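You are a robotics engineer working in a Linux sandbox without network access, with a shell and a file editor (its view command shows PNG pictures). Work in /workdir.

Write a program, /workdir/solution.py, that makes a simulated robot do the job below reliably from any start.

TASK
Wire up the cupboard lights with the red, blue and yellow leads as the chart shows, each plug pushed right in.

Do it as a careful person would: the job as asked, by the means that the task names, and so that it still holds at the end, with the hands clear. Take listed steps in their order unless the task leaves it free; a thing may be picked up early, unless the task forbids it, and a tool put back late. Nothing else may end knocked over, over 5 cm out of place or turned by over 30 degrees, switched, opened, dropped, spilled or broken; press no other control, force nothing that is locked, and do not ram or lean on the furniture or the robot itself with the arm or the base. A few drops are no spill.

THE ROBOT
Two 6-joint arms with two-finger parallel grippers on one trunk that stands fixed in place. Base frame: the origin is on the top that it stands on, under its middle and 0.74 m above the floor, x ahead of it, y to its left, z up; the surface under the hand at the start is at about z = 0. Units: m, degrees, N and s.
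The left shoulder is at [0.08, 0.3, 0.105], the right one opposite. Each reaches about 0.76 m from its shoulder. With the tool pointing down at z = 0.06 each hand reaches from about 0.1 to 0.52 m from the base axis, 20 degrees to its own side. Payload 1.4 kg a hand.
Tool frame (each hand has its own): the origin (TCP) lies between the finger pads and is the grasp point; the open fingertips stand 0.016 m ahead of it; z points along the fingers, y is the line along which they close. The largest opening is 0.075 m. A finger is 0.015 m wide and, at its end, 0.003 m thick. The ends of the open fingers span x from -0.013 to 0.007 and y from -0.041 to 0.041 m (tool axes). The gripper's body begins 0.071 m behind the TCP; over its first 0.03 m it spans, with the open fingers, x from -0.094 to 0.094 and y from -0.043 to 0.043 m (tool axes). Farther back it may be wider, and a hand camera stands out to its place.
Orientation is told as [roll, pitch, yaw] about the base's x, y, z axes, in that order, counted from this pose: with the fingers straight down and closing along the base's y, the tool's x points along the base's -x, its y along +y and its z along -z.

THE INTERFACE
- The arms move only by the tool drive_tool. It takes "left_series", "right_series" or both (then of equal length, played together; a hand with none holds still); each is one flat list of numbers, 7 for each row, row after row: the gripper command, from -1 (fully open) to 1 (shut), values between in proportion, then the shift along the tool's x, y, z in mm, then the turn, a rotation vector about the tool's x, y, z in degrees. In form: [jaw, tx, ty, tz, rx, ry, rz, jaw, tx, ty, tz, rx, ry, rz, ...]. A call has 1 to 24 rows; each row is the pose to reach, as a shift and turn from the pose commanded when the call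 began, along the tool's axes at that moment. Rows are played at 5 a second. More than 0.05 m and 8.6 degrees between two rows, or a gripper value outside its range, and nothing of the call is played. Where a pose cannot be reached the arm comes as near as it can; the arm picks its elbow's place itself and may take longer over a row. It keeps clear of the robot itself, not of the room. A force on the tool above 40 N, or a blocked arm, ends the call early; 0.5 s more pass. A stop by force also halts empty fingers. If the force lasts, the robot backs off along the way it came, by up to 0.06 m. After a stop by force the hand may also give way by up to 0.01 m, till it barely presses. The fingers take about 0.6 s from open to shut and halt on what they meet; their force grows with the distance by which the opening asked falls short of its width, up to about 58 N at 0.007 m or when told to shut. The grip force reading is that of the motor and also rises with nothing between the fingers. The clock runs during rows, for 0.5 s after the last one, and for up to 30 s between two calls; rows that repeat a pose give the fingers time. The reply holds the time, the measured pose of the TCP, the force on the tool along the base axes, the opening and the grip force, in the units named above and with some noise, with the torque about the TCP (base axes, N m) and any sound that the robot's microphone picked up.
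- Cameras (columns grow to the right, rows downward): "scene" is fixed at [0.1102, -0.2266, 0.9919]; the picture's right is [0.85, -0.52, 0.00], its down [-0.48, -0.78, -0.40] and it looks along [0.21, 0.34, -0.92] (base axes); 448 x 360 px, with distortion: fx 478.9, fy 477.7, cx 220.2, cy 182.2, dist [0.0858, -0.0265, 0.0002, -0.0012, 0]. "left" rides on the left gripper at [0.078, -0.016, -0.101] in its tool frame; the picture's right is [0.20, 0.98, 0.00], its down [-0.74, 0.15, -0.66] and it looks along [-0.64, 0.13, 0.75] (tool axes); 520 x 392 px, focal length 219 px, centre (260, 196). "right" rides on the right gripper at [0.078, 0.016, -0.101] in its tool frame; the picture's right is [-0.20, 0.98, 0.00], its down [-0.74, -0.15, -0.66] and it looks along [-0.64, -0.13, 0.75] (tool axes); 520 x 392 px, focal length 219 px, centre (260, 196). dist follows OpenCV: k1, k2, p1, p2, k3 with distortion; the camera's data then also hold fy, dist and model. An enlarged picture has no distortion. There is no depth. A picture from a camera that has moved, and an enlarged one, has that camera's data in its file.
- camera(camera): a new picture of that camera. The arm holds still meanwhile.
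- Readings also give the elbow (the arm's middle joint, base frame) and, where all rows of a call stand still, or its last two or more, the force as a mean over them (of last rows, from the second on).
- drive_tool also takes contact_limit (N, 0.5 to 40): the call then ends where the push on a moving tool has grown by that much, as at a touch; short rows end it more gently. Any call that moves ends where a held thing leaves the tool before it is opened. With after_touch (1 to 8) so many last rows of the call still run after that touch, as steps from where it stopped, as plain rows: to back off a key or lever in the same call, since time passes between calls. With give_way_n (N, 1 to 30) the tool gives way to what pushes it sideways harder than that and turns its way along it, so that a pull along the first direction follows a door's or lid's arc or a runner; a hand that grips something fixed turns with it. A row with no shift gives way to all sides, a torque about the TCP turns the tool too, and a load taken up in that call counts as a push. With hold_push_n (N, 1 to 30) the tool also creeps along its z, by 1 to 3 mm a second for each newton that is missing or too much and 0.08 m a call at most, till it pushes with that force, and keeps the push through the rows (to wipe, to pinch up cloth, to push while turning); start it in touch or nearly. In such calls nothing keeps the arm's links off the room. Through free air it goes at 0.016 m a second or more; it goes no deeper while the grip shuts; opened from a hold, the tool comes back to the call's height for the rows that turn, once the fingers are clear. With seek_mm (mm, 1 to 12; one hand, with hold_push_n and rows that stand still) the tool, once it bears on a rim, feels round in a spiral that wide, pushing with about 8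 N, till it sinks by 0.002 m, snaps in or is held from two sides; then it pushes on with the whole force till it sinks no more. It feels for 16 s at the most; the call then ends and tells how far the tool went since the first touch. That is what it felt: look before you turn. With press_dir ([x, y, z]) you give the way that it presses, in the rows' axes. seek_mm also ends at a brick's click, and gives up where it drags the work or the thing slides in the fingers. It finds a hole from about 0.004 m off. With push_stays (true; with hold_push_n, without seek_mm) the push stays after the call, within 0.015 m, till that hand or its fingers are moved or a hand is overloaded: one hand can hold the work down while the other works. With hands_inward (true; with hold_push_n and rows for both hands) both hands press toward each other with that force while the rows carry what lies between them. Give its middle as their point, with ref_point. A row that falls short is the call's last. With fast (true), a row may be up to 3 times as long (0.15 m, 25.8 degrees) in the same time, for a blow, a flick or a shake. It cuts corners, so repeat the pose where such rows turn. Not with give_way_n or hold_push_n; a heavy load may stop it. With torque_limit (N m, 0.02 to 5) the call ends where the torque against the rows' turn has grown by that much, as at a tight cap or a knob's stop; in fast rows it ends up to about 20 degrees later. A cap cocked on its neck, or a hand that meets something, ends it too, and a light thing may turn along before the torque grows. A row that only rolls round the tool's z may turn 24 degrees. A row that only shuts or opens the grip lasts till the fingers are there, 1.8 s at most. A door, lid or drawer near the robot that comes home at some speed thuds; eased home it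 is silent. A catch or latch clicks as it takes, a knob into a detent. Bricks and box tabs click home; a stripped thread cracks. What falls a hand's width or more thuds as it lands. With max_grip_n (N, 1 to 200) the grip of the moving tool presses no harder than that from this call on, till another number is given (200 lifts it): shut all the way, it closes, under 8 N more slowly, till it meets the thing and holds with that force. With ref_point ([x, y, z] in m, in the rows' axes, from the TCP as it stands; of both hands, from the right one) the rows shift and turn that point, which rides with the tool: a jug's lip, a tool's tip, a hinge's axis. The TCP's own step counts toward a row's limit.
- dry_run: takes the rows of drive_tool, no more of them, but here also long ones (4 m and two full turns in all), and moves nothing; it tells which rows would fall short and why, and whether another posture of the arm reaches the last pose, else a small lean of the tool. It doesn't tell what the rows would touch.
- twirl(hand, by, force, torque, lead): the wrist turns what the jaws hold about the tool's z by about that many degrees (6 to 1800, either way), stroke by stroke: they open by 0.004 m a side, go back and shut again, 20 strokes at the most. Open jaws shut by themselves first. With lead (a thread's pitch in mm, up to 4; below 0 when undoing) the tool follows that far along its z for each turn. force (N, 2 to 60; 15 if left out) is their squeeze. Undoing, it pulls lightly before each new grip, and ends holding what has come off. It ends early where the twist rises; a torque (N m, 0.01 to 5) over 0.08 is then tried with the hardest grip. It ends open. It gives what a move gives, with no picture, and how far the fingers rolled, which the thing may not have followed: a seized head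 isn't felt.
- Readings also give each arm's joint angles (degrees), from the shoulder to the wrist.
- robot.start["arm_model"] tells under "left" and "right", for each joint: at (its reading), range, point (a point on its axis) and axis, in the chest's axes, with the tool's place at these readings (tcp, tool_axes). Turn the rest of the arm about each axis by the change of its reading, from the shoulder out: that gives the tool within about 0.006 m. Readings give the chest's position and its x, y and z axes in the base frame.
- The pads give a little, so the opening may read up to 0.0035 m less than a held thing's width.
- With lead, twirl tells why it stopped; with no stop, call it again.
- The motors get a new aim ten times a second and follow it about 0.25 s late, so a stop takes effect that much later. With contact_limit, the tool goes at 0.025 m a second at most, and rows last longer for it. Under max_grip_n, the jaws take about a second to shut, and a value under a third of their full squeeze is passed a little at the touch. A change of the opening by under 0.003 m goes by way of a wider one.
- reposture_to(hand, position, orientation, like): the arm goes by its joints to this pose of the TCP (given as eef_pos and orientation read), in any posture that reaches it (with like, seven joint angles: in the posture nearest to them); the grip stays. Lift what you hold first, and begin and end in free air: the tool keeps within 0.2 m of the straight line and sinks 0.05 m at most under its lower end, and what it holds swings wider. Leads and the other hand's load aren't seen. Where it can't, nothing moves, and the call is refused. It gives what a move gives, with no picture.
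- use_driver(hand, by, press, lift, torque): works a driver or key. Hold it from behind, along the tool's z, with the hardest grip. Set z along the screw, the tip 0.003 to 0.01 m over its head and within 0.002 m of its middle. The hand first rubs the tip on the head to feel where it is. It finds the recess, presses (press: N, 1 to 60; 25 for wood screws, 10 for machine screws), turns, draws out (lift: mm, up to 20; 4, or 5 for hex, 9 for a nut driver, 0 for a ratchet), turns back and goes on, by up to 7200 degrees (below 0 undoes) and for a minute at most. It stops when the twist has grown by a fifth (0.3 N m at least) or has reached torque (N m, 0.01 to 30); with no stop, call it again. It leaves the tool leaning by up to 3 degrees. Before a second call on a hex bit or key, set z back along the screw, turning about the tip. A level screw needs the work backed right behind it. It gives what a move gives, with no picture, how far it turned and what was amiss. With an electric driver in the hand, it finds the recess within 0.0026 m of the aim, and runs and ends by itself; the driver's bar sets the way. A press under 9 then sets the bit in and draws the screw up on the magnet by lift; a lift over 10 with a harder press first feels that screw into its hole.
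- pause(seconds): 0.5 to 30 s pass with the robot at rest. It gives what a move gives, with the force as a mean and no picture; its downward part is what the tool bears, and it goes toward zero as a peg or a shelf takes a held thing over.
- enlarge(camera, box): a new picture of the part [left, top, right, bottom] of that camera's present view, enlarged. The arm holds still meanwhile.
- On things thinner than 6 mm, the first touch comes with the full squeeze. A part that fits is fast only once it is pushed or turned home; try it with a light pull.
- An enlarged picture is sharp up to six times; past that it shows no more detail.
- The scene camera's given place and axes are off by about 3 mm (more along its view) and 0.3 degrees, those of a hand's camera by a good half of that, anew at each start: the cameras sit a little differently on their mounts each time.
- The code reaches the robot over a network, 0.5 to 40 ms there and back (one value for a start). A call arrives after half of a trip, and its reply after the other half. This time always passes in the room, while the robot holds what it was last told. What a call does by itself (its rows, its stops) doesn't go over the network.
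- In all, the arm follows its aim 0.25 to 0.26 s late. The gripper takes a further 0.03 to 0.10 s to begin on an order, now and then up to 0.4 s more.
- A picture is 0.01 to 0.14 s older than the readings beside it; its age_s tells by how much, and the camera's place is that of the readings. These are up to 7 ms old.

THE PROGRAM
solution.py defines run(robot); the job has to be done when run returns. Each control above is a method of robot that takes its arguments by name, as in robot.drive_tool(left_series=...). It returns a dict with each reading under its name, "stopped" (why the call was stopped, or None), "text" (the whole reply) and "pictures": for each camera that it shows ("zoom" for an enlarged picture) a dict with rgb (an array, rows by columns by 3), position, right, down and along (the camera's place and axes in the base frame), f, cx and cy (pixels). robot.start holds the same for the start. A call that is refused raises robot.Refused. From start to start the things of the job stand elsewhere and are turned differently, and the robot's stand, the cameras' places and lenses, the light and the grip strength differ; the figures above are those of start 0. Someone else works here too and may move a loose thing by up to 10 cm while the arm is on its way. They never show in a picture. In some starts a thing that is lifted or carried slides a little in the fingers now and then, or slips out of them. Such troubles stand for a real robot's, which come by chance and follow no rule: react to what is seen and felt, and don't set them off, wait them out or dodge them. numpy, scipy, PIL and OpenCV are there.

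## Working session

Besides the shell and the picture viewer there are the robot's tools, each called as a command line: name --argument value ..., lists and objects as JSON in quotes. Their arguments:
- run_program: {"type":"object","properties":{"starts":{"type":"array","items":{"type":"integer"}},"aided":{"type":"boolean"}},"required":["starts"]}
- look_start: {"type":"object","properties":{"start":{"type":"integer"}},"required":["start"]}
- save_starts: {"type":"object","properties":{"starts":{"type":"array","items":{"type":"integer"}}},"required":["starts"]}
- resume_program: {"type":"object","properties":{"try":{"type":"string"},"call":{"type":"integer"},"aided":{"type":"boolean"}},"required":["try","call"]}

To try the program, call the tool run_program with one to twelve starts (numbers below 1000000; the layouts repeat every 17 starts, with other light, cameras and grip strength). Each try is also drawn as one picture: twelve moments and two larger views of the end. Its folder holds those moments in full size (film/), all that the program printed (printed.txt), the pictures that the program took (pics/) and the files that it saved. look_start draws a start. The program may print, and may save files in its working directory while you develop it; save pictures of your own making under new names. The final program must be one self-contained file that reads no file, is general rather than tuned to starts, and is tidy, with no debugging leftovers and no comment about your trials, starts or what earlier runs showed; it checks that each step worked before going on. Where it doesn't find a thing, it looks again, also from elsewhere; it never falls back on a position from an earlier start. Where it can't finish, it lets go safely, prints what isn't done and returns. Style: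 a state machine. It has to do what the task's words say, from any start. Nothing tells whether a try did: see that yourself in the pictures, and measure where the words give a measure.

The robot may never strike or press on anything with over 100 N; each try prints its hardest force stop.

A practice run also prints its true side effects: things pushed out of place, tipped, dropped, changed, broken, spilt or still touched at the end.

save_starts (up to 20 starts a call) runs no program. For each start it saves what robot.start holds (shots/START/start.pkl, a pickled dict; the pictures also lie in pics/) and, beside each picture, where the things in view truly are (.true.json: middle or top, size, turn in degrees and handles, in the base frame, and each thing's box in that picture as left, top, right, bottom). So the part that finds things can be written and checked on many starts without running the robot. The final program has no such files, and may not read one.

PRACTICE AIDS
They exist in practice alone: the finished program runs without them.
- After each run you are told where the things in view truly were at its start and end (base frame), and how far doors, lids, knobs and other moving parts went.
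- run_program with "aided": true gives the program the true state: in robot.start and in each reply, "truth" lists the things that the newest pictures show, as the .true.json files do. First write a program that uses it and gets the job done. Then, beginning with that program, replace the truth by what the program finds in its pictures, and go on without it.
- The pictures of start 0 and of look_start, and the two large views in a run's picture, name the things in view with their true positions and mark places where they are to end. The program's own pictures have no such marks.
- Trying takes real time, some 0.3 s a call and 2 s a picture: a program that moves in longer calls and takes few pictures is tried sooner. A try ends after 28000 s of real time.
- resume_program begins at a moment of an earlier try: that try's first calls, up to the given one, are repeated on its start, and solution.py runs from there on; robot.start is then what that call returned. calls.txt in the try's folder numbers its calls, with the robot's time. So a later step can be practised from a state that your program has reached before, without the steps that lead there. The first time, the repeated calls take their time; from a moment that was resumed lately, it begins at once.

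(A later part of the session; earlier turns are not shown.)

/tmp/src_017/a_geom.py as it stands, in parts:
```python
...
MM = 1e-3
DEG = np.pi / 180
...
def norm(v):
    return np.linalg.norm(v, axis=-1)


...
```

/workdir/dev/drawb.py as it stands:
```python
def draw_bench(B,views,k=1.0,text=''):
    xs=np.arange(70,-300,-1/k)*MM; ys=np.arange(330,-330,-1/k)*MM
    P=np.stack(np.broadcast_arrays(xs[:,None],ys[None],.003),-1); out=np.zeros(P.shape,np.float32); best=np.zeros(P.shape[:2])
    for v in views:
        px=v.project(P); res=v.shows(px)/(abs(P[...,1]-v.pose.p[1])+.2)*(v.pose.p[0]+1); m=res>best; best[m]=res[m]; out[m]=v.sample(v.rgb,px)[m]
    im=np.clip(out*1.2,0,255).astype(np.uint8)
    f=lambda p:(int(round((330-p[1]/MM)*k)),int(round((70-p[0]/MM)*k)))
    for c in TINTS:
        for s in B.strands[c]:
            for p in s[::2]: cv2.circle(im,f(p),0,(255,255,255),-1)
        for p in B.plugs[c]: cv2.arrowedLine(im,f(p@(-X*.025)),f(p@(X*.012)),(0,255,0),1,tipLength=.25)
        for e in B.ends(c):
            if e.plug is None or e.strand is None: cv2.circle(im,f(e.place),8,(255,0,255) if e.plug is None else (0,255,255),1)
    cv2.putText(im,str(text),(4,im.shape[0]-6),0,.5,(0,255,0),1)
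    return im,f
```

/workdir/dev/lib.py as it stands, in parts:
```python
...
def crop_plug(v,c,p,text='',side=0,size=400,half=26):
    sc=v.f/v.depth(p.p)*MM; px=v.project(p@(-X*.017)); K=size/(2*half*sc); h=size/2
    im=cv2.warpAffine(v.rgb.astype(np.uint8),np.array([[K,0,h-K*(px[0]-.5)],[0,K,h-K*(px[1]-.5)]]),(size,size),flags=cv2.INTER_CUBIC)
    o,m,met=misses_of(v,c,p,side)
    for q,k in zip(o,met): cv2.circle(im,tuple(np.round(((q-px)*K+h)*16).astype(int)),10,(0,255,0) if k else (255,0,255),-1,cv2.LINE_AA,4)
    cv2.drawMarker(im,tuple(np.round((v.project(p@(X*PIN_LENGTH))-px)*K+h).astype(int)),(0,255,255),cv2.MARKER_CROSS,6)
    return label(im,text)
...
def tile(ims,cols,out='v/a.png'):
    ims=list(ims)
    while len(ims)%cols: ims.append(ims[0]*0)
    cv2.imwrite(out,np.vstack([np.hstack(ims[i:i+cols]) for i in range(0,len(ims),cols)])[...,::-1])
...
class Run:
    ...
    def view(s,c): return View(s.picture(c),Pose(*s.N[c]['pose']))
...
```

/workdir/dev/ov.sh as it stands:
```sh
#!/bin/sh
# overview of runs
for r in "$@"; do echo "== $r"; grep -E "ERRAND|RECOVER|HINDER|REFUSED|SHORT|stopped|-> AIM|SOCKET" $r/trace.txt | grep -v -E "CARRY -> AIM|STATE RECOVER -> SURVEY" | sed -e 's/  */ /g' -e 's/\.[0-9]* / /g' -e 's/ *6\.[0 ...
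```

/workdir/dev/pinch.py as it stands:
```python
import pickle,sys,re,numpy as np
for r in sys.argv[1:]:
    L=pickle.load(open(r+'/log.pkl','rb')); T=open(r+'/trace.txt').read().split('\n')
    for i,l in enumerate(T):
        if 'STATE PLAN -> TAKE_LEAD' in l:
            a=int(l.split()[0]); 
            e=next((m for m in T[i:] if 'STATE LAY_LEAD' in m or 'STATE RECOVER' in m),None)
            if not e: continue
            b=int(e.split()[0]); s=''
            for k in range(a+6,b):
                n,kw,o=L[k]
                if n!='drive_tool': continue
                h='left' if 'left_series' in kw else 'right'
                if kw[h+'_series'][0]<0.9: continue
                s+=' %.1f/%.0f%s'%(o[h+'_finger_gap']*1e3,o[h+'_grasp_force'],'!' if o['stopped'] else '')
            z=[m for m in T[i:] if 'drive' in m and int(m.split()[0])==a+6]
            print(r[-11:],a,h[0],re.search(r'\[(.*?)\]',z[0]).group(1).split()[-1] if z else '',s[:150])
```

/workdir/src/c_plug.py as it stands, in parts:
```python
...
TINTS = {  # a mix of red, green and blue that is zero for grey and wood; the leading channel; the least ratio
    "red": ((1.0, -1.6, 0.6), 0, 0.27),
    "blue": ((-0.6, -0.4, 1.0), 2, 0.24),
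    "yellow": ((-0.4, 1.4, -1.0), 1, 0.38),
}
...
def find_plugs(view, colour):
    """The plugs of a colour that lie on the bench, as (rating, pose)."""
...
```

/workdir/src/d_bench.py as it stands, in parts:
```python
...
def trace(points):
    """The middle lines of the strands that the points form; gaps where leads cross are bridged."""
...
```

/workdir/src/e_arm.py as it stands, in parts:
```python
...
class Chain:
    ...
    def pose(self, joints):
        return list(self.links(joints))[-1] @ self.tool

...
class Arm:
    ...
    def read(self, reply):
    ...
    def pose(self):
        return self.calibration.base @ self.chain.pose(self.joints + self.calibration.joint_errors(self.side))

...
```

run_program --starts '[72,55,69,53,82,83,84,86,89,94,95,98]'

```text
start 72: the program ran to its end; ended at 555 s after 558 calls; force stops 0; side effects: none; picture: runs/019_start72/film.png
truly, at the start (base frame, m): red link lead middle [0.26, 0.144, 0.003]; red plug middle [0.344, 0.238, 0.007], turned -173.0 degrees; red plug middle [0.291, 0.02, 0.007], turned 140.0 degrees; blue link lead middle [0.257, -0.044, 0.005]; blue plug middle [0.331, -0.039, 0.007], turned 157.0 degrees; blue plug middle [0.271, -0.119, 0.007], turned 88.0 degrees; yellow link lead middle [0.298, 0.111, 0.002]; yellow plug middle [0.436, 0.337, 0.007], turned -148.0 degrees; yellow plug middle [0.347, -0.148, 0.007], turned -122.0 degrees; steel face plate middle [0.472, -0.297, 0.04], turned -92.0 degrees; orange cross screwdriver middle [0.341, 0.395, 0.093], turned 0.0 degrees; grid frame middle [0.297, -0.297, 0.04], turned -88.0 degrees; brown fuse carrier middle [0.457, -0.421, 0.016], turned -90.0 degrees; red fuse carrier middle [0.457, -0.465, 0.016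], turned -90.0 degrees; brown fuse carrier middle [0.513, -0.465, 0.016], turned -90.0 degrees; wiring chart middle [0.605, 0.13, 0.133], turned -89.0 degrees
truly, at the end (base frame, m): red link lead middle [0.292, 0.066, 0.024]; red plug middle [0.362, 0.151, 0.031], turned -117.0 degrees; red plug middle [0.361, -0.017, 0.032], turned 149.0 degrees; blue link lead middle [0.302, -0.107, 0.028]; blue plug middle [0.361, -0.081, 0.032], turned 130.0 degrees; blue plug middle [0.362, -0.135, 0.032], turned 146.0 degrees; yellow link lead middle [0.264, 0.073, 0.009]; yellow plug middle [0.362, 0.298, 0.031], turned -126.0 degrees; yellow plug middle [0.362, -0.171, 0.031], turned 112.0 degrees; orange cross screwdriver middle [0.341, 0.395, 0.093], turned 0.0 degrees; hinge screw middle [0.28, 0.395, 0.018], turned 0.0 degrees; grid frame middle [0.297, -0.297, 0.04], turned -88.0 degrees; steel face plate middle [0.472, -0.297, 0.04], turned -92.0 degrees; brown fuse carrier middle [0.457, -0.421, 0.016], turned -90.0 degrees; red fuse carrier middle [0.513, -0.421, 0.016], turned -90.0 degrees; red fuse carrier middle [0.457, -0.465, 0.016], turned -90.0 degrees
All six plugs are pushed right in.

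start 55: the program ran to its end; ended at 565 s after 559 calls; force stops 0; side effects: none; picture: runs/019_start55/film.png
truly, at the start (base frame, m): red link lead middle [0.26, 0.144, 0.003]; red plug middle [0.344, 0.238, 0.007], turned -173.0 degrees; red plug middle [0.291, 0.02, 0.007], turned 140.0 degrees; blue link lead middle [0.257, -0.044, 0.005]; blue plug middle [0.331, -0.039, 0.007], turned 157.0 degrees; blue plug middle [0.271, -0.119, 0.007], turned 88.0 degrees; yellow link lead middle [0.298, 0.111, 0.002]; yellow plug middle [0.436, 0.337, 0.007], turned -148.0 degrees; yellow plug middle [0.347, -0.148, 0.007], turned -122.0 degrees; steel face plate middle [0.472, -0.297, 0.04], turned -92.0 degrees; orange cross screwdriver middle [0.341, 0.395, 0.093], turned 0.0 degrees; grid frame middle [0.297, -0.297, 0.04], turned -88.0 degrees; brown fuse carrier middle [0.457, -0.421, 0.016], turned -90.0 degrees; red fuse carrier middle [0.457, -0.465, 0.016], turned -90.0 degrees; brown fuse carrier middle [0.513, -0.465, 0.016], turned -90.0 degrees; wiring chart middle [0.605, 0.13, 0.133], turned -89.0 degrees
truly, at the end (base frame, m): red link lead middle [0.292, 0.066, 0.024]; red plug middle [0.362, 0.151, 0.032], turned -135.0 degrees; red plug middle [0.362, -0.017, 0.031], turned 117.0 degrees; blue link lead middle [0.301, -0.108, 0.028]; blue plug middle [0.362, -0.081, 0.031], turned 124.0 degrees; blue plug middle [0.361, -0.135, 0.032], turned 138.0 degrees; yellow link lead middle [0.268, 0.077, 0.01]; yellow plug middle [0.362, 0.298, 0.032], turned -129.0 degrees; yellow plug middle [0.362, -0.171, 0.031], turned 93.0 degrees; orange cross screwdriver middle [0.341, 0.395, 0.093], turned 0.0 degrees; grid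 frame middle [0.297, -0.297, 0.04], turned -88.0 degrees; hinge screw middle [0.28, 0.395, 0.018], turned 0.0 degrees; steel face plate middle [0.472, -0.297, 0.04], turned -92.0 degrees; brown fuse carrier middle [0.457, -0.421, 0.016], turned -90.0 degrees; red fuse carrier middle [0.513, -0.421, 0.016], turned -90.0 degrees; red fuse carrier middle [0.457, -0.465, 0.016], turned -90.0 degrees
All six plugs are pushed right in.

start 69: the program ran to its end; ended at 460 s after 693 calls; force stops 0; side effects: none; picture: runs/019_start69/film.png
truly, at the start (base frame, m): red link lead middle [0.24, 0.025, 0.006]; red plug middle [0.299, 0.137, 0.007], turned -64.0 degrees; red plug middle [0.301, -0.087, 0.007], turned 155.0 degrees; blue link lead middle [0.248, -0.089, 0.005]; blue plug middle [0.301, -0.037, 0.007], turned -173.0 degrees; blue plug middle [0.308, -0.14, 0.007], turned 173.0 degrees; yellow link lead middle [0.25, 0.011, 0.002]; yellow plug middle [0.284, 0.274, 0.007], turned -114.0 degrees; yellow plug middle [0.396, -0.206, 0.007], turned 143.0 degrees; steel face plate middle [0.472, -0.297, 0.04], turned -92.0 degrees; orange cross screwdriver middle [0.341, 0.395, 0.093], turned 0.0 degrees; grid frame middle [0.297, -0.297, 0.04], turned -88.0 degrees; brown fuse carrier middle [0.457, -0.421, 0.016], turned -90.0 degrees; red fuse carrier middle [0.457, -0.465, 0.016], turned -90.0 degrees; brown fuse carrier middle [0.513, -0.465, 0.016], turned -90.0 degrees; white fuse module middle [0.302, -0.528, 0.018], turned -85.0 degrees
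truly, at the end (base frame, m): red link lead middle [0.291, 0.066, 0.025]; red plug middle [0.362, 0.151, 0.031], turned -122.0 degrees; red plug middle [0.361, -0.017, 0.032], turned -173.0 degrees; blue link lead middle [0.302, -0.107, 0.027]; blue plug middle [0.362, -0.081, 0.031], turned 125.0 degrees; blue plug middle [0.362, -0.135, 0.032], turned 166.0 degrees; yellow link lead middle [0.255, 0.061, 0.011]; yellow plug middle [0.362, 0.298, 0.031], turned -116.0 degrees; yellow plug middle [0.361, -0.171, 0.032], turned 149.0 degrees; orange cross screwdriver middle [0.341, 0.395, 0.093], turned 0.0 degrees; grid frame middle [0.297, -0.297, 0.04], turned -88.0 degrees; hinge screw middle [0.28, 0.395, 0.018], turned 0.0 degrees; steel face plate middle [0.472, -0.297, 0.04], turned -92.0 degrees; brown fuse carrier middle [0.457, -0.421, 0.016], turned -90.0 degrees; red fuse carrier middle [0.513, -0.421, 0.016], turned -90.0 degrees; red fuse carrier middle [0.457, -0.465, 0.016], turned -90.0 degrees
All six plugs are pushed right in.

start 53: the program ran to its end; ended at 371 s after 393 calls; force stops 0; side effects: none; picture: runs/019_start53/film.png
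truly, at the start (base frame, m): red link lead middle [0.232, 0.146, 0.003]; red plug middle [0.311, 0.245, 0.007], turned -149.0 degrees; red plug middle [0.271, 0.024, 0.007], turned 133.0 degrees; blue link lead middle [0.225, -0.092, 0.003]; blue plug middle [0.282, -0.043, 0.007], turned -143.0 degrees; blue plug middle [0.281, -0.145, 0.007], turned 137.0 degrees; yellow link lead middle [0.217, 0.05, 0.002]; yellow plug middle [0.334, 0.288, 0.007], turned -153.0 degrees; yellow plug middle [0.285, -0.203, 0.007], turned 146.0 degrees; steel face plate middle [0.472, -0.297, 0.04], turned -92.0 degrees; orange cross screwdriver middle [0.341, 0.395, 0.093], turned 0.0 degrees; grid frame middle [0.297, -0.297, 0.04], turned -88.0 degrees; brown fuse carrier middle [0.457, -0.421, 0.016], turned -90.0 degrees; red fuse carrier middle [0.457, -0.465, 0.016], turned -90.0 degrees; brown fuse carrier middle [0.513, -0.465, 0.016], turned -90.0 degrees; wiring chart middle [0.63, 0.12, 0.133], turned -94.0 degrees
truly, at the end (base frame, m): red link lead middle [0.291, 0.066, 0.025]; red plug middle [0.362, 0.151, 0.032], turned -142.0 degrees; red plug middle [0.361, -0.017, 0.032], turned 164.0 degrees; blue link lead middle [0.302, -0.107, 0.028]; blue plug middle [0.361, -0.081, 0.032], turned 141.0 degrees; blue plug middle [0.362, -0.135, 0.032], turned 135.0 degrees; yellow link lead middle [0.255, 0.062, 0.011]; yellow plug middle [0.362, 0.298, 0.032], turned -130.0 degrees; yellow plug middle [0.361, -0.171, 0.032], turned 157.0 degrees; orange cross screwdriver middle [0.341, 0.395, 0.093], turned 0.0 degrees; grid frame middle [0.297, -0.297, 0.04], turned -88.0 degrees; hinge screw middle [0.28, 0.395, 0.018], turned 0.0 degrees; steel face plate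 middle [0.472, -0.297, 0.04], turned -92.0 degrees; brown fuse carrier middle [0.457, -0.421, 0.016], turned -90.0 degrees; red fuse carrier middle [0.513, -0.421, 0.016], turned -90.0 degrees; red fuse carrier middle [0.457, -0.465, 0.016], turned -90.0 degrees
All six plugs are pushed right in.

start 82: the program ran to its end; ended at 381 s after 477 calls; force stops 0; side effects: none; picture: runs/019_start82/film.png
truly, at the start (base frame, m): red link lead middle [0.221, 0.145, 0.003]; red plug middle [0.283, 0.032, 0.007], turned 147.0 degrees; blue link lead middle [0.265, -0.057, 0.003]; blue plug middle [0.335, -0.032, 0.007], turned -165.0 degrees; yellow link lead middle [0.182, 0.018, 0.002]; yellow plug middle [0.332, -0.197, 0.007], turned 166.0 degrees; steel face plate middle [0.472, -0.297, 0.04], turned -92.0 degrees; orange cross screwdriver middle [0.341, 0.395, 0.093], turned 0.0 degrees; grid frame middle [0.297, -0.297, 0.04], turned -88.0 degrees; brown fuse carrier middle [0.457, -0.421, 0.016], turned -90.0 degrees; red fuse carrier middle [0.513, -0.421, 0.016], turned -90.0 degrees; red fuse carrier middle [0.457, -0.465, 0.016], turned -90.0 degrees; brown fuse carrier middle [0.513, -0.465, 0.016], turned -90.0 degrees; white fuse module middle [0.302, -0.528, 0.018], turned -85.0 degrees; blue switch module middle [0.225, -0.528, 0.02], turned -94.0 degrees; wiring chart middle [0.633, 0.073, 0.133], turned -97.0 degrees
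truly, at the end (base frame, m): red link lead middle [0.292, 0.066, 0.024]; red plug middle [0.362, 0.151, 0.032], turned -128.0 degrees; red plug middle [0.362, -0.017, 0.031], turned 128.0 degrees; blue link lead middle [0.302, -0.107, 0.027]; blue plug middle [0.362, -0.081, 0.031], turned 126.0 degrees; blue plug middle [0.362, -0.135, 0.031], turned 135.0 degrees; yellow link lead middle [0.254, 0.062, 0.01]; yellow plug middle [0.362, 0.298, 0.031], turned -109.0 degrees; yellow plug middle [0.362, -0.171, 0.031], turned 121.0 degrees; orange cross screwdriver middle [0.341, 0.395, 0.093], turned 0.0 degrees; grid frame middle [0.297, -0.297, 0.04], turned -88.0 degrees; hinge screw middle [0.28, 0.395, 0.018], turned 0.0 degrees; steel face plate middle [0.472, -0.297, 0.04], turned -92.0 degrees; brown fuse carrier middle [0.457, -0.421, 0.016], turned -90.0 degrees; red fuse carrier middle [0.513, -0.421, 0.016], turned -90.0 degrees; red fuse carrier middle [0.457, -0.465, 0.016], turned -90.0 degrees
All six plugs are pushed right in.

start 83: the program ran to its end; ended at 456 s after 542 calls; force stops 0; side effects: none; picture: runs/019_start83/film.png
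truly, at the start (base frame, m): red link lead middle [0.237, 0.145, 0.003]; red plug middle [0.338, 0.221, 0.007], turned -165.0 degrees; red plug middle [0.243, 0.017, 0.007], turned 121.0 degrees; blue link lead middle [0.236, -0.086, 0.003]; blue plug middle [0.299, -0.044, 0.007], turned -154.0 degrees; blue plug middle [0.285, -0.145, 0.007], turned 134.0 degrees; yellow link lead middle [0.203, 0.021, 0.002]; yellow plug middle [0.263, 0.279, 0.007], turned -140.0 degrees; yellow plug middle [0.328, -0.21, 0.007], turned 159.0 degrees; steel face plate middle [0.472, -0.297, 0.04], turned -92.0 degrees; orange cross screwdriver middle [0.341, 0.395, 0.093], turned 0.0 degrees; grid frame middle [0.297, -0.297, 0.04], turned -88.0 degrees; brown fuse carrier middle [0.457, -0.421, 0.016], turned -90.0 degrees; red fuse carrier middle [0.457, -0.465, 0.016], turned -90.0 degrees; brown fuse carrier middle [0.513, -0.465, 0.016], turned -90.0 degrees; white fuse module middle [0.302, -0.528, 0.018], turned -85.0 degrees
truly, at the end (base frame, m): red link lead middle [0.292, 0.066, 0.024]; red plug middle [0.362, 0.151, 0.032], turned -141.0 degrees; red plug middle [0.362, -0.017, 0.031], turned 115.0 degrees; blue link lead middle [0.302, -0.107, 0.027]; blue plug middle [0.362, -0.081, 0.031], turned 107.0 degrees; blue plug middle [0.362, -0.135, 0.032], turned 162.0 degrees; yellow link lead middle [0.254, 0.062, 0.01]; yellow plug middle [0.362, 0.298, 0.031], turned -99.0 degrees; yellow plug middle [0.362, -0.171, 0.031], turned 15.0 degrees; orange cross screwdriver middle [0.341, 0.395, 0.093], turned 0.0 degrees; grid frame middle [0.297, -0.297, 0.04], turned -88.0 degrees; hinge screw middle [0.28, 0.395, 0.018], turned 0.0 degrees; steel face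 plate middle [0.472, -0.297, 0.04], turned -92.0 degrees; brown fuse carrier middle [0.457, -0.421, 0.016], turned -90.0 degrees; red fuse carrier middle [0.513, -0.421, 0.016], turned -90.0 degrees; red fuse carrier middle [0.457, -0.465, 0.016], turned -90.0 degrees
All six plugs are pushed right in.

start 84: the program ran to its end; ended at 355 s after 361 calls; force stops 0; side effects: none; picture: runs/019_start84/film.png
truly, at the start (base frame, m): red link lead middle [0.2, 0.012, 0.003]; blue link lead middle [0.261, -0.106, 0.003]; blue plug middle [0.297, -0.04, 0.007], turned 5.0 degrees; blue plug middle [0.331, -0.137, 0.007], turned 153.0 degrees; yellow link lead middle [0.174, 0.079, 0.002]; yellow plug middle [0.329, 0.294, 0.007], turned -153.0 degrees; steel face plate middle [0.472, -0.297, 0.04], turned -92.0 degrees; orange cross screwdriver middle [0.341, 0.395, 0.093], turned 0.0 degrees; grid frame middle [0.297, -0.297, 0.04], turned -88.0 degrees; brown fuse carrier middle [0.457, -0.421, 0.016], turned -90.0 degrees; red fuse carrier middle [0.457, -0.465, 0.016], turned -90.0 degrees; wiring chart middle [0.614, 0.129, 0.133], turned -96.0 degrees; white fuse module middle [0.302, -0.528, 0.018], turned -85.0 degrees; appliance switch leaflet middle [0.664, -0.5, 0.133], turned -90.0 degrees
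truly, at the end (base frame, m): red link lead middle [0.292, 0.066, 0.024]; red plug middle [0.362, 0.151, 0.032], turned -130.0 degrees; red plug middle [0.362, -0.017, 0.031], turned 101.0 degrees; blue link lead middle [0.302, -0.108, 0.028]; blue plug middle [0.362, -0.081, 0.031], turned 141.0 degrees; blue plug middle [0.362, -0.135, 0.032], turned 148.0 degrees; yellow link lead middle [0.255, 0.063, 0.01]; yellow plug middle [0.362, 0.298, 0.031], turned -119.0 degrees; yellow plug middle [0.362, -0.171, 0.031], turned 89.0 degrees; orange cross screwdriver middle [0.341, 0.395, 0.093], turned 0.0 degrees; grid frame middle [0.297, -0.297, 0.04], turned -88.0 degrees; hinge screw middle [0.28, 0.395, 0.018], turned 0.0 degrees; steel face plate middle [0.472, -0.297, 0.04], turned -92.0 degrees; brown fuse carrier middle [0.457, -0.421, 0.016], turned -90.0 degrees; red fuse carrier middle [0.513, -0.421, 0.016], turned -90.0 degrees; red fuse carrier middle [0.457, -0.465, 0.016], turned -90.0 degrees
All six plugs are pushed right in.

start 86: the program ran to its end; ended at 438 s after 649 calls; force stops 0; side effects: none; picture: runs/019_start86/film.png
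truly, at the start (base frame, m): red link lead middle [0.24, 0.025, 0.006]; red plug middle [0.299, 0.137, 0.007], turned -64.0 degrees; red plug middle [0.301, -0.087, 0.007], turned 155.0 degrees; blue link lead middle [0.248, -0.089, 0.005]; blue plug middle [0.301, -0.037, 0.007], turned -173.0 degrees; blue plug middle [0.308, -0.14, 0.007], turned 173.0 degrees; yellow link lead middle [0.25, 0.011, 0.002]; yellow plug middle [0.284, 0.274, 0.007], turned -114.0 degrees; yellow plug middle [0.396, -0.206, 0.007], turned 143.0 degrees; steel face plate middle [0.472, -0.297, 0.04], turned -92.0 degrees; orange cross screwdriver middle [0.341, 0.395, 0.093], turned 0.0 degrees; grid frame middle [0.297, -0.297, 0.04], turned -88.0 degrees; brown fuse carrier middle [0.457, -0.421, 0.016], turned -90.0 degrees; red fuse carrier middle [0.513, -0.421, 0.016], turned -90.0 degrees; red fuse carrier middle [0.457, -0.465, 0.016], turned -90.0 degrees; brown fuse carrier middle [0.513, -0.465, 0.016], turned -90.0 degrees
truly, at the end (base frame, m): red link lead middle [0.292, 0.066, 0.024]; red plug middle [0.362, 0.151, 0.031], turned -100.0 degrees; red plug middle [0.362, -0.017, 0.032], turned 172.0 degrees; blue link lead middle [0.302, -0.108, 0.027]; blue plug middle [0.362, -0.081, 0.031], turned 114.0 degrees; blue plug middle [0.362, -0.135, 0.031], turned 128.0 degrees; yellow link lead middle [0.255, 0.061, 0.011]; yellow plug middle [0.362, 0.298, 0.031], turned -115.0 degrees; yellow plug middle [0.362, -0.171, 0.031], turned 131.0 degrees; orange cross screwdriver middle [0.341, 0.395, 0.093], turned 0.0 degrees; grid frame middle [0.297, -0.297, 0.04], turned -88.0 degrees; hinge screw middle [0.28, 0.395, 0.018], turned 0.0 degrees; steel face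 plate middle [0.472, -0.297, 0.04], turned -92.0 degrees; brown fuse carrier middle [0.457, -0.421, 0.016], turned -90.0 degrees; red fuse carrier middle [0.513, -0.421, 0.016], turned -90.0 degrees; red fuse carrier middle [0.457, -0.465, 0.016], turned -90.0 degrees
All six plugs are pushed right in.

start 89: the program ran to its end; ended at 547 s after 553 calls; force stops 0; side effects: none; picture: runs/019_start89/film.png
truly, at the start (base frame, m): red link lead middle [0.26, 0.144, 0.003]; red plug middle [0.344, 0.238, 0.007], turned -173.0 degrees; red plug middle [0.291, 0.02, 0.007], turned 140.0 degrees; blue link lead middle [0.257, -0.044, 0.005]; blue plug middle [0.331, -0.039, 0.007], turned 157.0 degrees; blue plug middle [0.271, -0.119, 0.007], turned 88.0 degrees; yellow link lead middle [0.298, 0.111, 0.002]; yellow plug middle [0.436, 0.337, 0.007], turned -148.0 degrees; yellow plug middle [0.347, -0.148, 0.007], turned -122.0 degrees; steel face plate middle [0.472, -0.297, 0.04], turned -92.0 degrees; orange cross screwdriver middle [0.341, 0.395, 0.093], turned 0.0 degrees; grid frame middle [0.297, -0.297, 0.04], turned -88.0 degrees; brown fuse carrier middle [0.457, -0.421, 0.016], turned -90.0 degrees; red fuse carrier middle [0.457, -0.465, 0.016], turned -90.0 degrees; brown fuse carrier middle [0.513, -0.465, 0.016], turned -90.0 degrees; wiring chart middle [0.605, 0.13, 0.133], turned -89.0 degrees
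truly, at the end (base frame, m): red link lead middle [0.292, 0.066, 0.024]; red plug middle [0.362, 0.151, 0.032], turned -134.0 degrees; red plug middle [0.362, -0.017, 0.031], turned -178.0 degrees; blue link lead middle [0.302, -0.108, 0.028]; blue plug middle [0.362, -0.081, 0.032], turned 139.0 degrees; blue plug middle [0.362, -0.135, 0.032], turned 151.0 degrees; yellow link lead middle [0.269, 0.079, 0.009]; yellow plug middle [0.362, 0.298, 0.031], turned -104.0 degrees; yellow plug middle [0.362, -0.17, 0.031], turned 81.0 degrees; orange cross screwdriver middle [0.341, 0.395, 0.093], turned 0.0 degrees; hinge screw middle [0.28, 0.395, 0.018], turned 0.0 degrees; grid frame middle [0.297, -0.297, 0.04], turned -88.0 degrees; steel face plate middle [0.472, -0.297, 0.04], turned -92.0 degrees; brown fuse carrier middle [0.457, -0.421, 0.016], turned -90.0 degrees; red fuse carrier middle [0.513, -0.421, 0.016], turned -90.0 degrees; red fuse carrier middle [0.457, -0.465, 0.016], turned -90.0 degrees
All six plugs are pushed right in.

start 94: the program ran to its end; ended at 437 s after 747 calls; force stops 0; side effects: none; picture: runs/019_start94/film.png
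truly, at the start (base frame, m): red link lead middle [0.239, -0.017, 0.004]; red plug middle [0.233, 0.108, 0.007], turned -42.0 degrees; red plug middle [0.35, -0.084, 0.007], turned -176.0 degrees; blue link lead middle [0.253, -0.083, 0.005]; blue plug middle [0.3, -0.024, 0.007], turned -165.0 degrees; blue plug middle [0.317, -0.126, 0.007], turned 93.0 degrees; yellow link lead middle [0.288, -0.003, 0.002]; yellow plug middle [0.348, 0.255, 0.007], turned -129.0 degrees; yellow plug middle [0.413, -0.234, 0.007], turned 150.0 degrees; steel face plate middle [0.472, -0.297, 0.04], turned -92.0 degrees; orange cross screwdriver middle [0.341, 0.395, 0.093], turned 0.0 degrees; grid frame middle [0.297, -0.297, 0.04], turned -88.0 degrees; brown fuse carrier middle [0.457, -0.421, 0.016], turned -90.0 degrees; red fuse carrier middle [0.457, -0.465, 0.016], turned -90.0 degrees; brown fuse carrier middle [0.513, -0.465, 0.016], turned -90.0 degrees; appliance switch leaflet middle [0.664, -0.5, 0.133], turned -90.0 degrees
truly, at the end (base frame, m): red link lead middle [0.292, 0.066, 0.024]; red plug middle [0.362, 0.151, 0.031], turned -115.0 degrees; red plug middle [0.362, -0.017, 0.031], turned 146.0 degrees; blue link lead middle [0.302, -0.107, 0.026]; blue plug middle [0.362, -0.081, 0.031], turned 144.0 degrees; blue plug middle [0.362, -0.135, 0.031], turned 130.0 degrees; yellow link lead middle [0.256, 0.06, 0.01]; yellow plug middle [0.362, 0.298, 0.031], turned -117.0 degrees; yellow plug middle [0.362, -0.171, 0.031], turned 106.0 degrees; orange cross screwdriver middle [0.341, 0.395, 0.093], turned 0.0 degrees; grid frame middle [0.297, -0.297, 0.04], turned -88.0 degrees; hinge screw middle [0.28, 0.395, 0.018], turned 0.0 degrees; steel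 face plate middle [0.472, -0.297, 0.04], turned -92.0 degrees; brown fuse carrier middle [0.457, -0.421, 0.016], turned -90.0 degrees; red fuse carrier middle [0.513, -0.421, 0.016], turned -90.0 degrees; red fuse carrier middle [0.457, -0.465, 0.016], turned -90.0 degrees
All six plugs are pushed right in.

start 95: the program ran to its end; ended at 438 s after 525 calls; force stops 0; side effects: none; picture: runs/019_start95/film.png
truly, at the start (base frame, m): red link lead middle [0.156, 0.136, 0.003]; red plug middle [0.236, 0.233, 0.007], turned -9.0 degrees; red plug middle [0.193, 0.013, 0.007], turned 133.0 degrees; blue link lead middle [0.226, -0.013, 0.003]; blue plug middle [0.283, 0.036, 0.007], turned -14.0 degrees; blue plug middle [0.282, -0.067, 0.007], turned 65.0 degrees; yellow link lead middle [0.219, 0.042, 0.004]; yellow plug middle [0.274, 0.289, 0.007], turned -9.0 degrees; yellow plug middle [0.293, -0.204, 0.007], turned 16.0 degrees; steel face plate middle [0.422, -0.297, 0.04], turned -92.0 degrees; orange cross screwdriver middle [0.291, 0.395, 0.093], turned 0.0 degrees; brown fuse carrier middle [0.407, -0.421, 0.016], turned -90.0 degrees; grid frame middle [0.247, -0.297, 0.04], turned -88.0 degrees; red fuse carrier middle [0.463, -0.421, 0.016], turned -90.0 degrees; red fuse carrier middle [0.407, -0.465, 0.016], turned -90.0 degrees; wiring chart middle [0.567, 0.167, 0.133], turned -87.0 degrees
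truly, at the end (base frame, m): red link lead middle [0.244, 0.067, 0.017]; red plug middle [0.312, 0.151, 0.031], turned -121.0 degrees; red plug middle [0.311, -0.017, 0.032], turned 135.0 degrees; blue link lead middle [0.252, -0.107, 0.028]; blue plug middle [0.312, -0.081, 0.031], turned 142.0 degrees; blue plug middle [0.311, -0.135, 0.032], turned 172.0 degrees; yellow link lead middle [0.224, 0.062, 0.012]; yellow plug middle [0.312, 0.298, 0.031], turned -113.0 degrees; yellow plug middle [0.311, -0.171, 0.032], turned 151.0 degrees; orange cross screwdriver middle [0.291, 0.395, 0.093], turned 0.0 degrees; hinge screw middle [0.23, 0.395, 0.018], turned 0.0 degrees; grid frame middle [0.247, -0.297, 0.04], turned -88.0 degrees; steel face plate middle [0.422, -0.297, 0.04], turned -92.0 degrees; brown fuse carrier middle [0.407, -0.421, 0.016], turned -90.0 degrees; red fuse carrier middle [0.463, -0.421, 0.016], turned -90.0 degrees; red fuse carrier middle [0.407, -0.465, 0.016], turned -90.0 degrees
All six plugs are pushed right in.

start 98: the program ran to its end; ended at 443 s after 460 calls; force stops 0; side effects: none; picture: runs/019_start98/film.png
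truly, at the start (base frame, m): red link lead middle [0.197, 0.128, 0.003]; red plug middle [0.264, 0.235, 0.007], turned -163.0 degrees; red plug middle [0.25, 0.012, 0.007], turned 95.0 degrees; blue link lead middle [0.275, 0.0, 0.007]; blue plug middle [0.333, 0.053, 0.007], turned 59.0 degrees; blue plug middle [0.323, -0.049, 0.007], turned 142.0 degrees; yellow link lead middle [0.242, 0.097, 0.002]; yellow plug middle [0.346, 0.341, 0.007], turned -140.0 degrees; yellow plug middle [0.324, -0.152, 0.007], turned 139.0 degrees; steel face plate middle [0.472, -0.297, 0.04], turned -92.0 degrees; orange cross screwdriver middle [0.341, 0.395, 0.093], turned 0.0 degrees; grid frame middle [0.297, -0.297, 0.04], turned -88.0 degrees; brown fuse carrier middle [0.457, -0.421, 0.016], turned -90.0 degrees; red fuse carrier middle [0.457, -0.465, 0.016], turned -90.0 degrees; brown fuse carrier middle [0.513, -0.465, 0.016], turned -90.0 degrees; wiring chart middle [0.606, 0.151, 0.133], turned -89.0 degrees
truly, at the end (base frame, m): red link lead middle [0.299, 0.054, 0.028]; red plug middle [0.362, 0.151, 0.032], turned -124.0 degrees; red plug middle [0.361, -0.017, 0.031], turned 74.0 degrees; blue link lead middle [0.306, -0.12, 0.032]; blue plug middle [0.362, -0.081, 0.032], turned 154.0 degrees; blue plug middle [0.362, -0.135, 0.031], turned 155.0 degrees; yellow link lead middle [0.262, 0.069, 0.01]; yellow plug middle [0.362, 0.298, 0.031], turned -110.0 degrees; yellow plug middle [0.362, -0.171, 0.031], turned 37.0 degrees; orange cross screwdriver middle [0.341, 0.395, 0.093], turned 0.0 degrees; hinge screw middle [0.28, 0.395, 0.018], turned 0.0 degrees; grid frame middle [0.297, -0.297, 0.04], turned -88.0 degrees; steel face plate middle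 [0.472, -0.297, 0.04], turned -92.0 degrees; brown fuse carrier middle [0.457, -0.421, 0.016], turned -90.0 degrees; wiring chart middle [0.606, 0.151, 0.133], turned -89.0 degrees; red fuse carrier middle [0.513, -0.421, 0.016], turned -90.0 degrees
All six plugs are pushed right in.
```

```bash
cd /workdir; sed -i 's/<0.9: continue/<0.9: continue/' dev/pinch.py; python3 dev/pinch.py runs/019_* | cut -c1-70; for r in runs/019_*; do dev/ov.sh $r | grep -v "ERRAND" ; done | paste -sd' ' | sed 's/== /\n/g'; for r in runs/019_start{98,83}; do dev/ov.sh $r; done; python3 dev/sv.py 019_start98 3
```

```text
019_start53 32 r 1.7  2.4/25 2.4/24
019_start55 25 r -0.3  2.3/23 2.3/23
019_start55 192 l 1.4  2.3/23 2.3/23
019_start55 275 r 0.  4.6/23 4.6/23
019_start55 471 l 1.2  2.3/23 2.3/23
019_start69 280 r -0.1  2.5/23 2.5/24 2.5/24
019_start72 27 r 2.3  2.5/23 2.5/22
019_start72 219 l 1.5  2.5/23 2.5/23
019_start72 470 l 0.8  2.5/24 2.5/23
019_start82 104 r -0.3  2.3/22 2.3/22 2.3/22
019_start83 108 r -1.1  2.3/24 2.3/23 2.3/24
019_start86 268 r 0.6  2.5/20 2.5/21 2.3/21
019_start89 25 r 0.9  1.0/55 1.0/55
019_start89 218 l 1.7  2.5/24 2.5/23
019_start89 465 l 1.6  2.7/22 2.7/23
019_start94 341 r -1.6  2.7/23 2.7/22 2.7/22
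019_start94 391 r -0.6  2.7/18 2.7/18
019_start95 106 r 3.5  2.1/23 2.3/24
019_start98 140 r -2.8  2.7/23 2.7/22
019_start98 351 l 1.5  2.4/22 2.4/21
019_start98 372 l 1.  2.4/22 2.4/22

runs/019_start53 
runs/019_start55 
runs/019_start69 411 STATE AIM -> AIM 583 STATE AIM -> AIM 
runs/019_start72 520 drive l [-21 233 30.1] [ -1 -13 -0 ] gap 11 snap stopped in row 6 (left hand): the arm was blocked 
runs/019_start82 
runs/019_start83 
runs/019_start84 
runs/019_start86 
runs/019_start89 
runs/019_start94 
runs/019_start95 210 STATE AIM -> AIM 225 STATE AIM -> AIM 
runs/019_start98
== runs/019_start98
7 ERRAND yellow light B LINK right plug [ -37 -218] h-7 open 32 spot [-144 -228] h0
29 ERRAND blue light B IN right plug [ -39 -116] h-14 open 32 spot [ -48 -198] h0
51 ERRAND blue switch OUT right plug [-79 -95] h16 open 32 spot [ -56 -138] h0
71 ERRAND red switch IN right plug [-113 -58] h-29 open 32 
139 ERRAND red driver OUT right plug [-116 147] h61 open 18 pitch 0 pinch [-102 -31 0 ] h-56 tail 179 spot [-36 63] h46
155 ERRAND red driver OUT left plug [-101 59] h57 open 32 
203 ERRAND blue switch OUT right plug [ -56 -141] h-4 open 32 
249 ERRAND blue light B IN right plug [ -20 -229] h-5 open 32 
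295 ERRAND yellow light B LINK right plug [-144 -237] h-16 open 32 
350 ERRAND yellow light A IN left plug [-16 278] h14 open 18 pitch 0 pinch [-114 222 0 ] h58 tail 112 spot [-32 234] h0
371 ERRAND yellow light A IN left plug [-41 257] h11 open 18 pitch 0 pinch [-92 247 0 ] h7 tail 53 spot [-48 234] h0
387 ERRAND yellow light A IN left plug [-48 224] h-11 open 32 
== runs/019_start83
106 ERRAND yellow light B LINK right plug [ -33 -273] h4 open 18 pitch 0 pinch [-150 -240 0 ] h-74 tail 122 spot [-180 -117] h46
130 ERRAND blue switch OUT right plug [ -63 -108] h-2 open 32 spot [ -48 -144] h0
161 ERRAND red switch IN right plug [-123 -56] h-51 open 32 pitch 8 spot [-48 -78] h0
190 ERRAND red switch IN right plug [-48 -81] h-13 open 32 
241 ERRAND red driver OUT left plug [-39 135] h32 open 32 
294 ERRAND blue switch OUT right plug [ -48 -144] h-3 open 32 
345 ERRAND blue light B IN right plug [ -46 -253] h-29 open 32 
398 ERRAND yellow light B LINK right plug [-168 -218] h1 open 32 
449 ERRAND yellow light A IN left plug [-97 217] h-8 open 32 pitch 8 spot [-48 234] h0
469 ERRAND yellow light A IN left plug [-51 231] h1 open 32 
```

View /workdir/v/a.png

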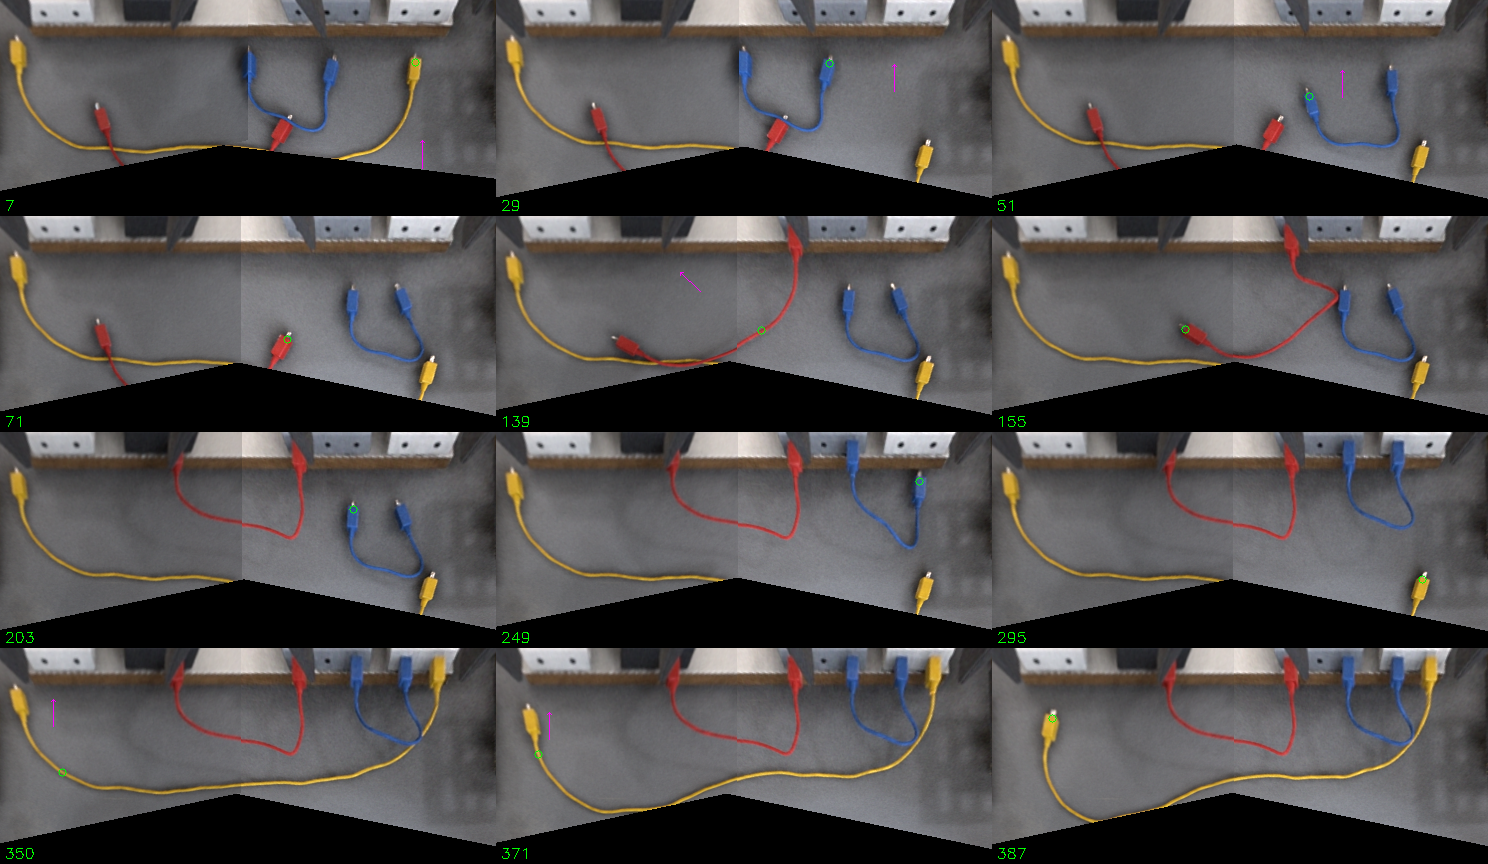

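```bash
cd /workdir && cat > dev/moved.py <<'E'
import glob,re,sys,numpy as np
for r in sys.argv[1:]:
    prev=None; col=None
    for l in open(r+'/trace.txt'):
        if ' plugs {' in l:
            d={c:[np.array(re.search(r'\[(.*)\]',x).group(1).split(),float) for x in v] for c,v in eval(l[l.index('{'):]).items()}
            if prev:
                for c in d:
                    if c!=col and len(d[c])==len(prev[c]):
                        m=max([min(np.linalg.norm(p-q) for q in prev[c]) for p in d[c]],default=0)
                        if m>20: print(r[-11:],l.split()[0],c,'moved %.0f'%m,'during',last[:110])
            prev=d
        if 'ERRAND' in l: col=l.split()[2]; last=re.sub(r' +',' ',l.strip())
E
python3 dev/moved.py runs/01[6789]_*; grep -l "follow None\|lead None" runs/01[6789]*/trace.txt
```

```text
016_start44 158 red moved 27 during 132 ERRAND yellow light B LINK right plug [ -19. -268.4 6.5] h-1 open 18 pitch 0 pinch [-120.7 -194.4 0. ] h86
018_start69 222 blue moved 188 during 199 ERRAND yellow light B LINK right plug [ 30.2 -276.1 6.5] h-1 open 18 pitch 0 pinch [-107.2 -212.1 0. ] h-7
018_start72 512 red moved 148 during 492 ERRAND yellow light A IN left plug [-34.8 253.5 6.5] h-5 open 24 pitch 8 pinch None tail 0 spot [-48.5 234
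019_start55 298 red moved 201 during 274 ERRAND blue switch OUT right plug [ -36.6 -112.2 6.5] h-3 open 18 pitch 0 pinch [ -75.6 -109.6 0. ] h-5 ta
```

```bash
cd /workdir && grep " plugs {" runs/019_start55/trace.txt | sed 's/  */ /g; s/ 6\.[0-9]*\]/]/g' | cut -c1-230 | sed -n 5,9p;  grep " plugs {" runs/018_start72/trace.txt | sed 's/  */ /g; s/ 6\.[0-9]*\]/]/g' | cut -c1-230 | tail -4
```

```text
191 plugs {'red': ['[-39.7 140.5] h37'], 'blue': ['[ -52.3 -199.2] h-4', '[ -36.7 -112.2] h-3'], 'yellow': ['[-142.7 -240.6] h-19']}
215 plugs {'red': ['[-112.5 117.3] h47'], 'blue': ['[ -36.6 -112.3] h-3', '[ -52.2 -199.5] h-5'], 'yellow': ['[-142.9 -240.7] h-20']}
274 plugs {'red': ['[-42.8 -92.] h-25'], 'blue': ['[ -36.6 -112.2] h-3', '[ -52.3 -199.2] h-4'], 'yellow': ['[-142.8 -240.8] h-20']}
298 plugs {'red': ['[ -5.2 105.5] h-2'], 'blue': ['[ -48.4 -137.2] h-4', '[ -50.1 -204.7] h10'], 'yellow': ['[-142.8 -241.1] h-20']}
352 plugs {'red': [], 'blue': ['[ -19.6 -237.9] h-10'], 'yellow': ['[-142.7 -240.8] h-20']}
412 plugs {'red': ['[ 2.6 77.2] h-19'], 'blue': [], 'yellow': ['[-146.6 -240.1] h-23']}
471 plugs {'red': [], 'blue': [], 'yellow': []}
492 plugs {'red': ['[ 4.2 -69.7] h17'], 'blue': [], 'yellow': ['[-34.8 253.5] h-5']}
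512 plugs {'red': ['[ 2. 77.9] h-19'], 'blue': [], 'yellow': ['[-50.2 233.3] h-4']}
```

```bash
cd /workdir && python3 - <<'E'
exec(open('/workdir/dev/lib.py').read())
ims=[]
for run,lo,hi in [('019_start55',262,274),('019_start55',290,298),('018_start72',400,412),('018_start72',484,492)]:
    R=Run(run)
    for c in R.N:
        if lo<c<=hi and R.log[c][0]=='camera' and R.N[c]['pose'][0][2]>.2:
            v=R.view(c)
            for r,p in find_plugs(v,'red'): print(c,'%.2f'%r,p.p/MM,p.heading/DEG,v.pose.p/MM); ims.append(crop_plug(v,'red',p,'%d %.2f'%(c,r),size=300,half=50))
tile(ims,4)
E
```

```text
293 0.76 [ -5.22 105.5    6.5 ] -1.6410540426494258 [-269.77 -128.57  246.68]
401 0.90 [-21.04  85.43   6.49] 160.67446495887063 [-202.64  143.56  250.44]
489 0.90 [-19.68 -77.16   6.51] -162.61741208092766 [-202.16 -144.13  248.82]
```

View /workdir/v/a.png

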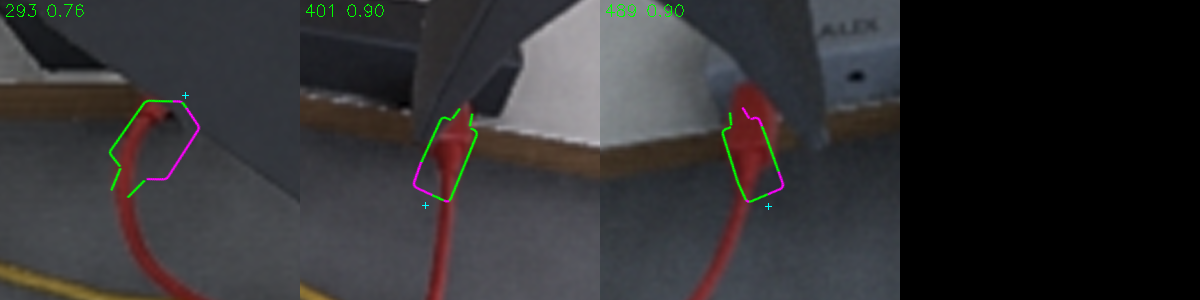

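```bash
cd /workdir && cat > /tmp/low.py <<'E'
exec(open('/workdir/dev/lib.py').read())
from multiprocessing import Pool
def work(run):
    R=Run(run); out=[]
    for c in R.N:
        if R.log[c][0]=='camera' and R.N[c]['pose'][0][2]>.225 and R.N[c]['pose'][0][0]<-.17:
            v=R.view(c)
            for col in TINTS:
                for r,p in find_plugs(v,col):
                    out.append((r,run[-2:],c,col,crop_plug(v,col,p,'%s %d %.2f'%(run[-2:],c,r),size=150,half=40) if r<1.0 else None))
    return out
if __name__=='__main__':
    with Pool(2) as p: O=sum(p.map(work,[r.split('/')[-1] for r in sorted(glob.glob('/workdir/runs/019_*'))]),[])
    print(np.histogram([o[0] for o in O],np.arange(.7,1.55,.1)))
    L=sorted([o for o in O if o[4] is not None],key=lambda o:o[0]); print(len(L))
    tile([o[4] for o in L[::max(1,len(L)//60)]][:60],10)
E
time python3 /tmp/low.py
```

```text
(array([ 21,  17,  17,  17,  27, 132,  89, 469]), array([0.7, 0.8, 0.9, 1. , 1.1, 1.2, 1.3, 1.4, 1.5]))
55
real	0m33.582s
user	1m5.461s
sys	0m0.419s
```

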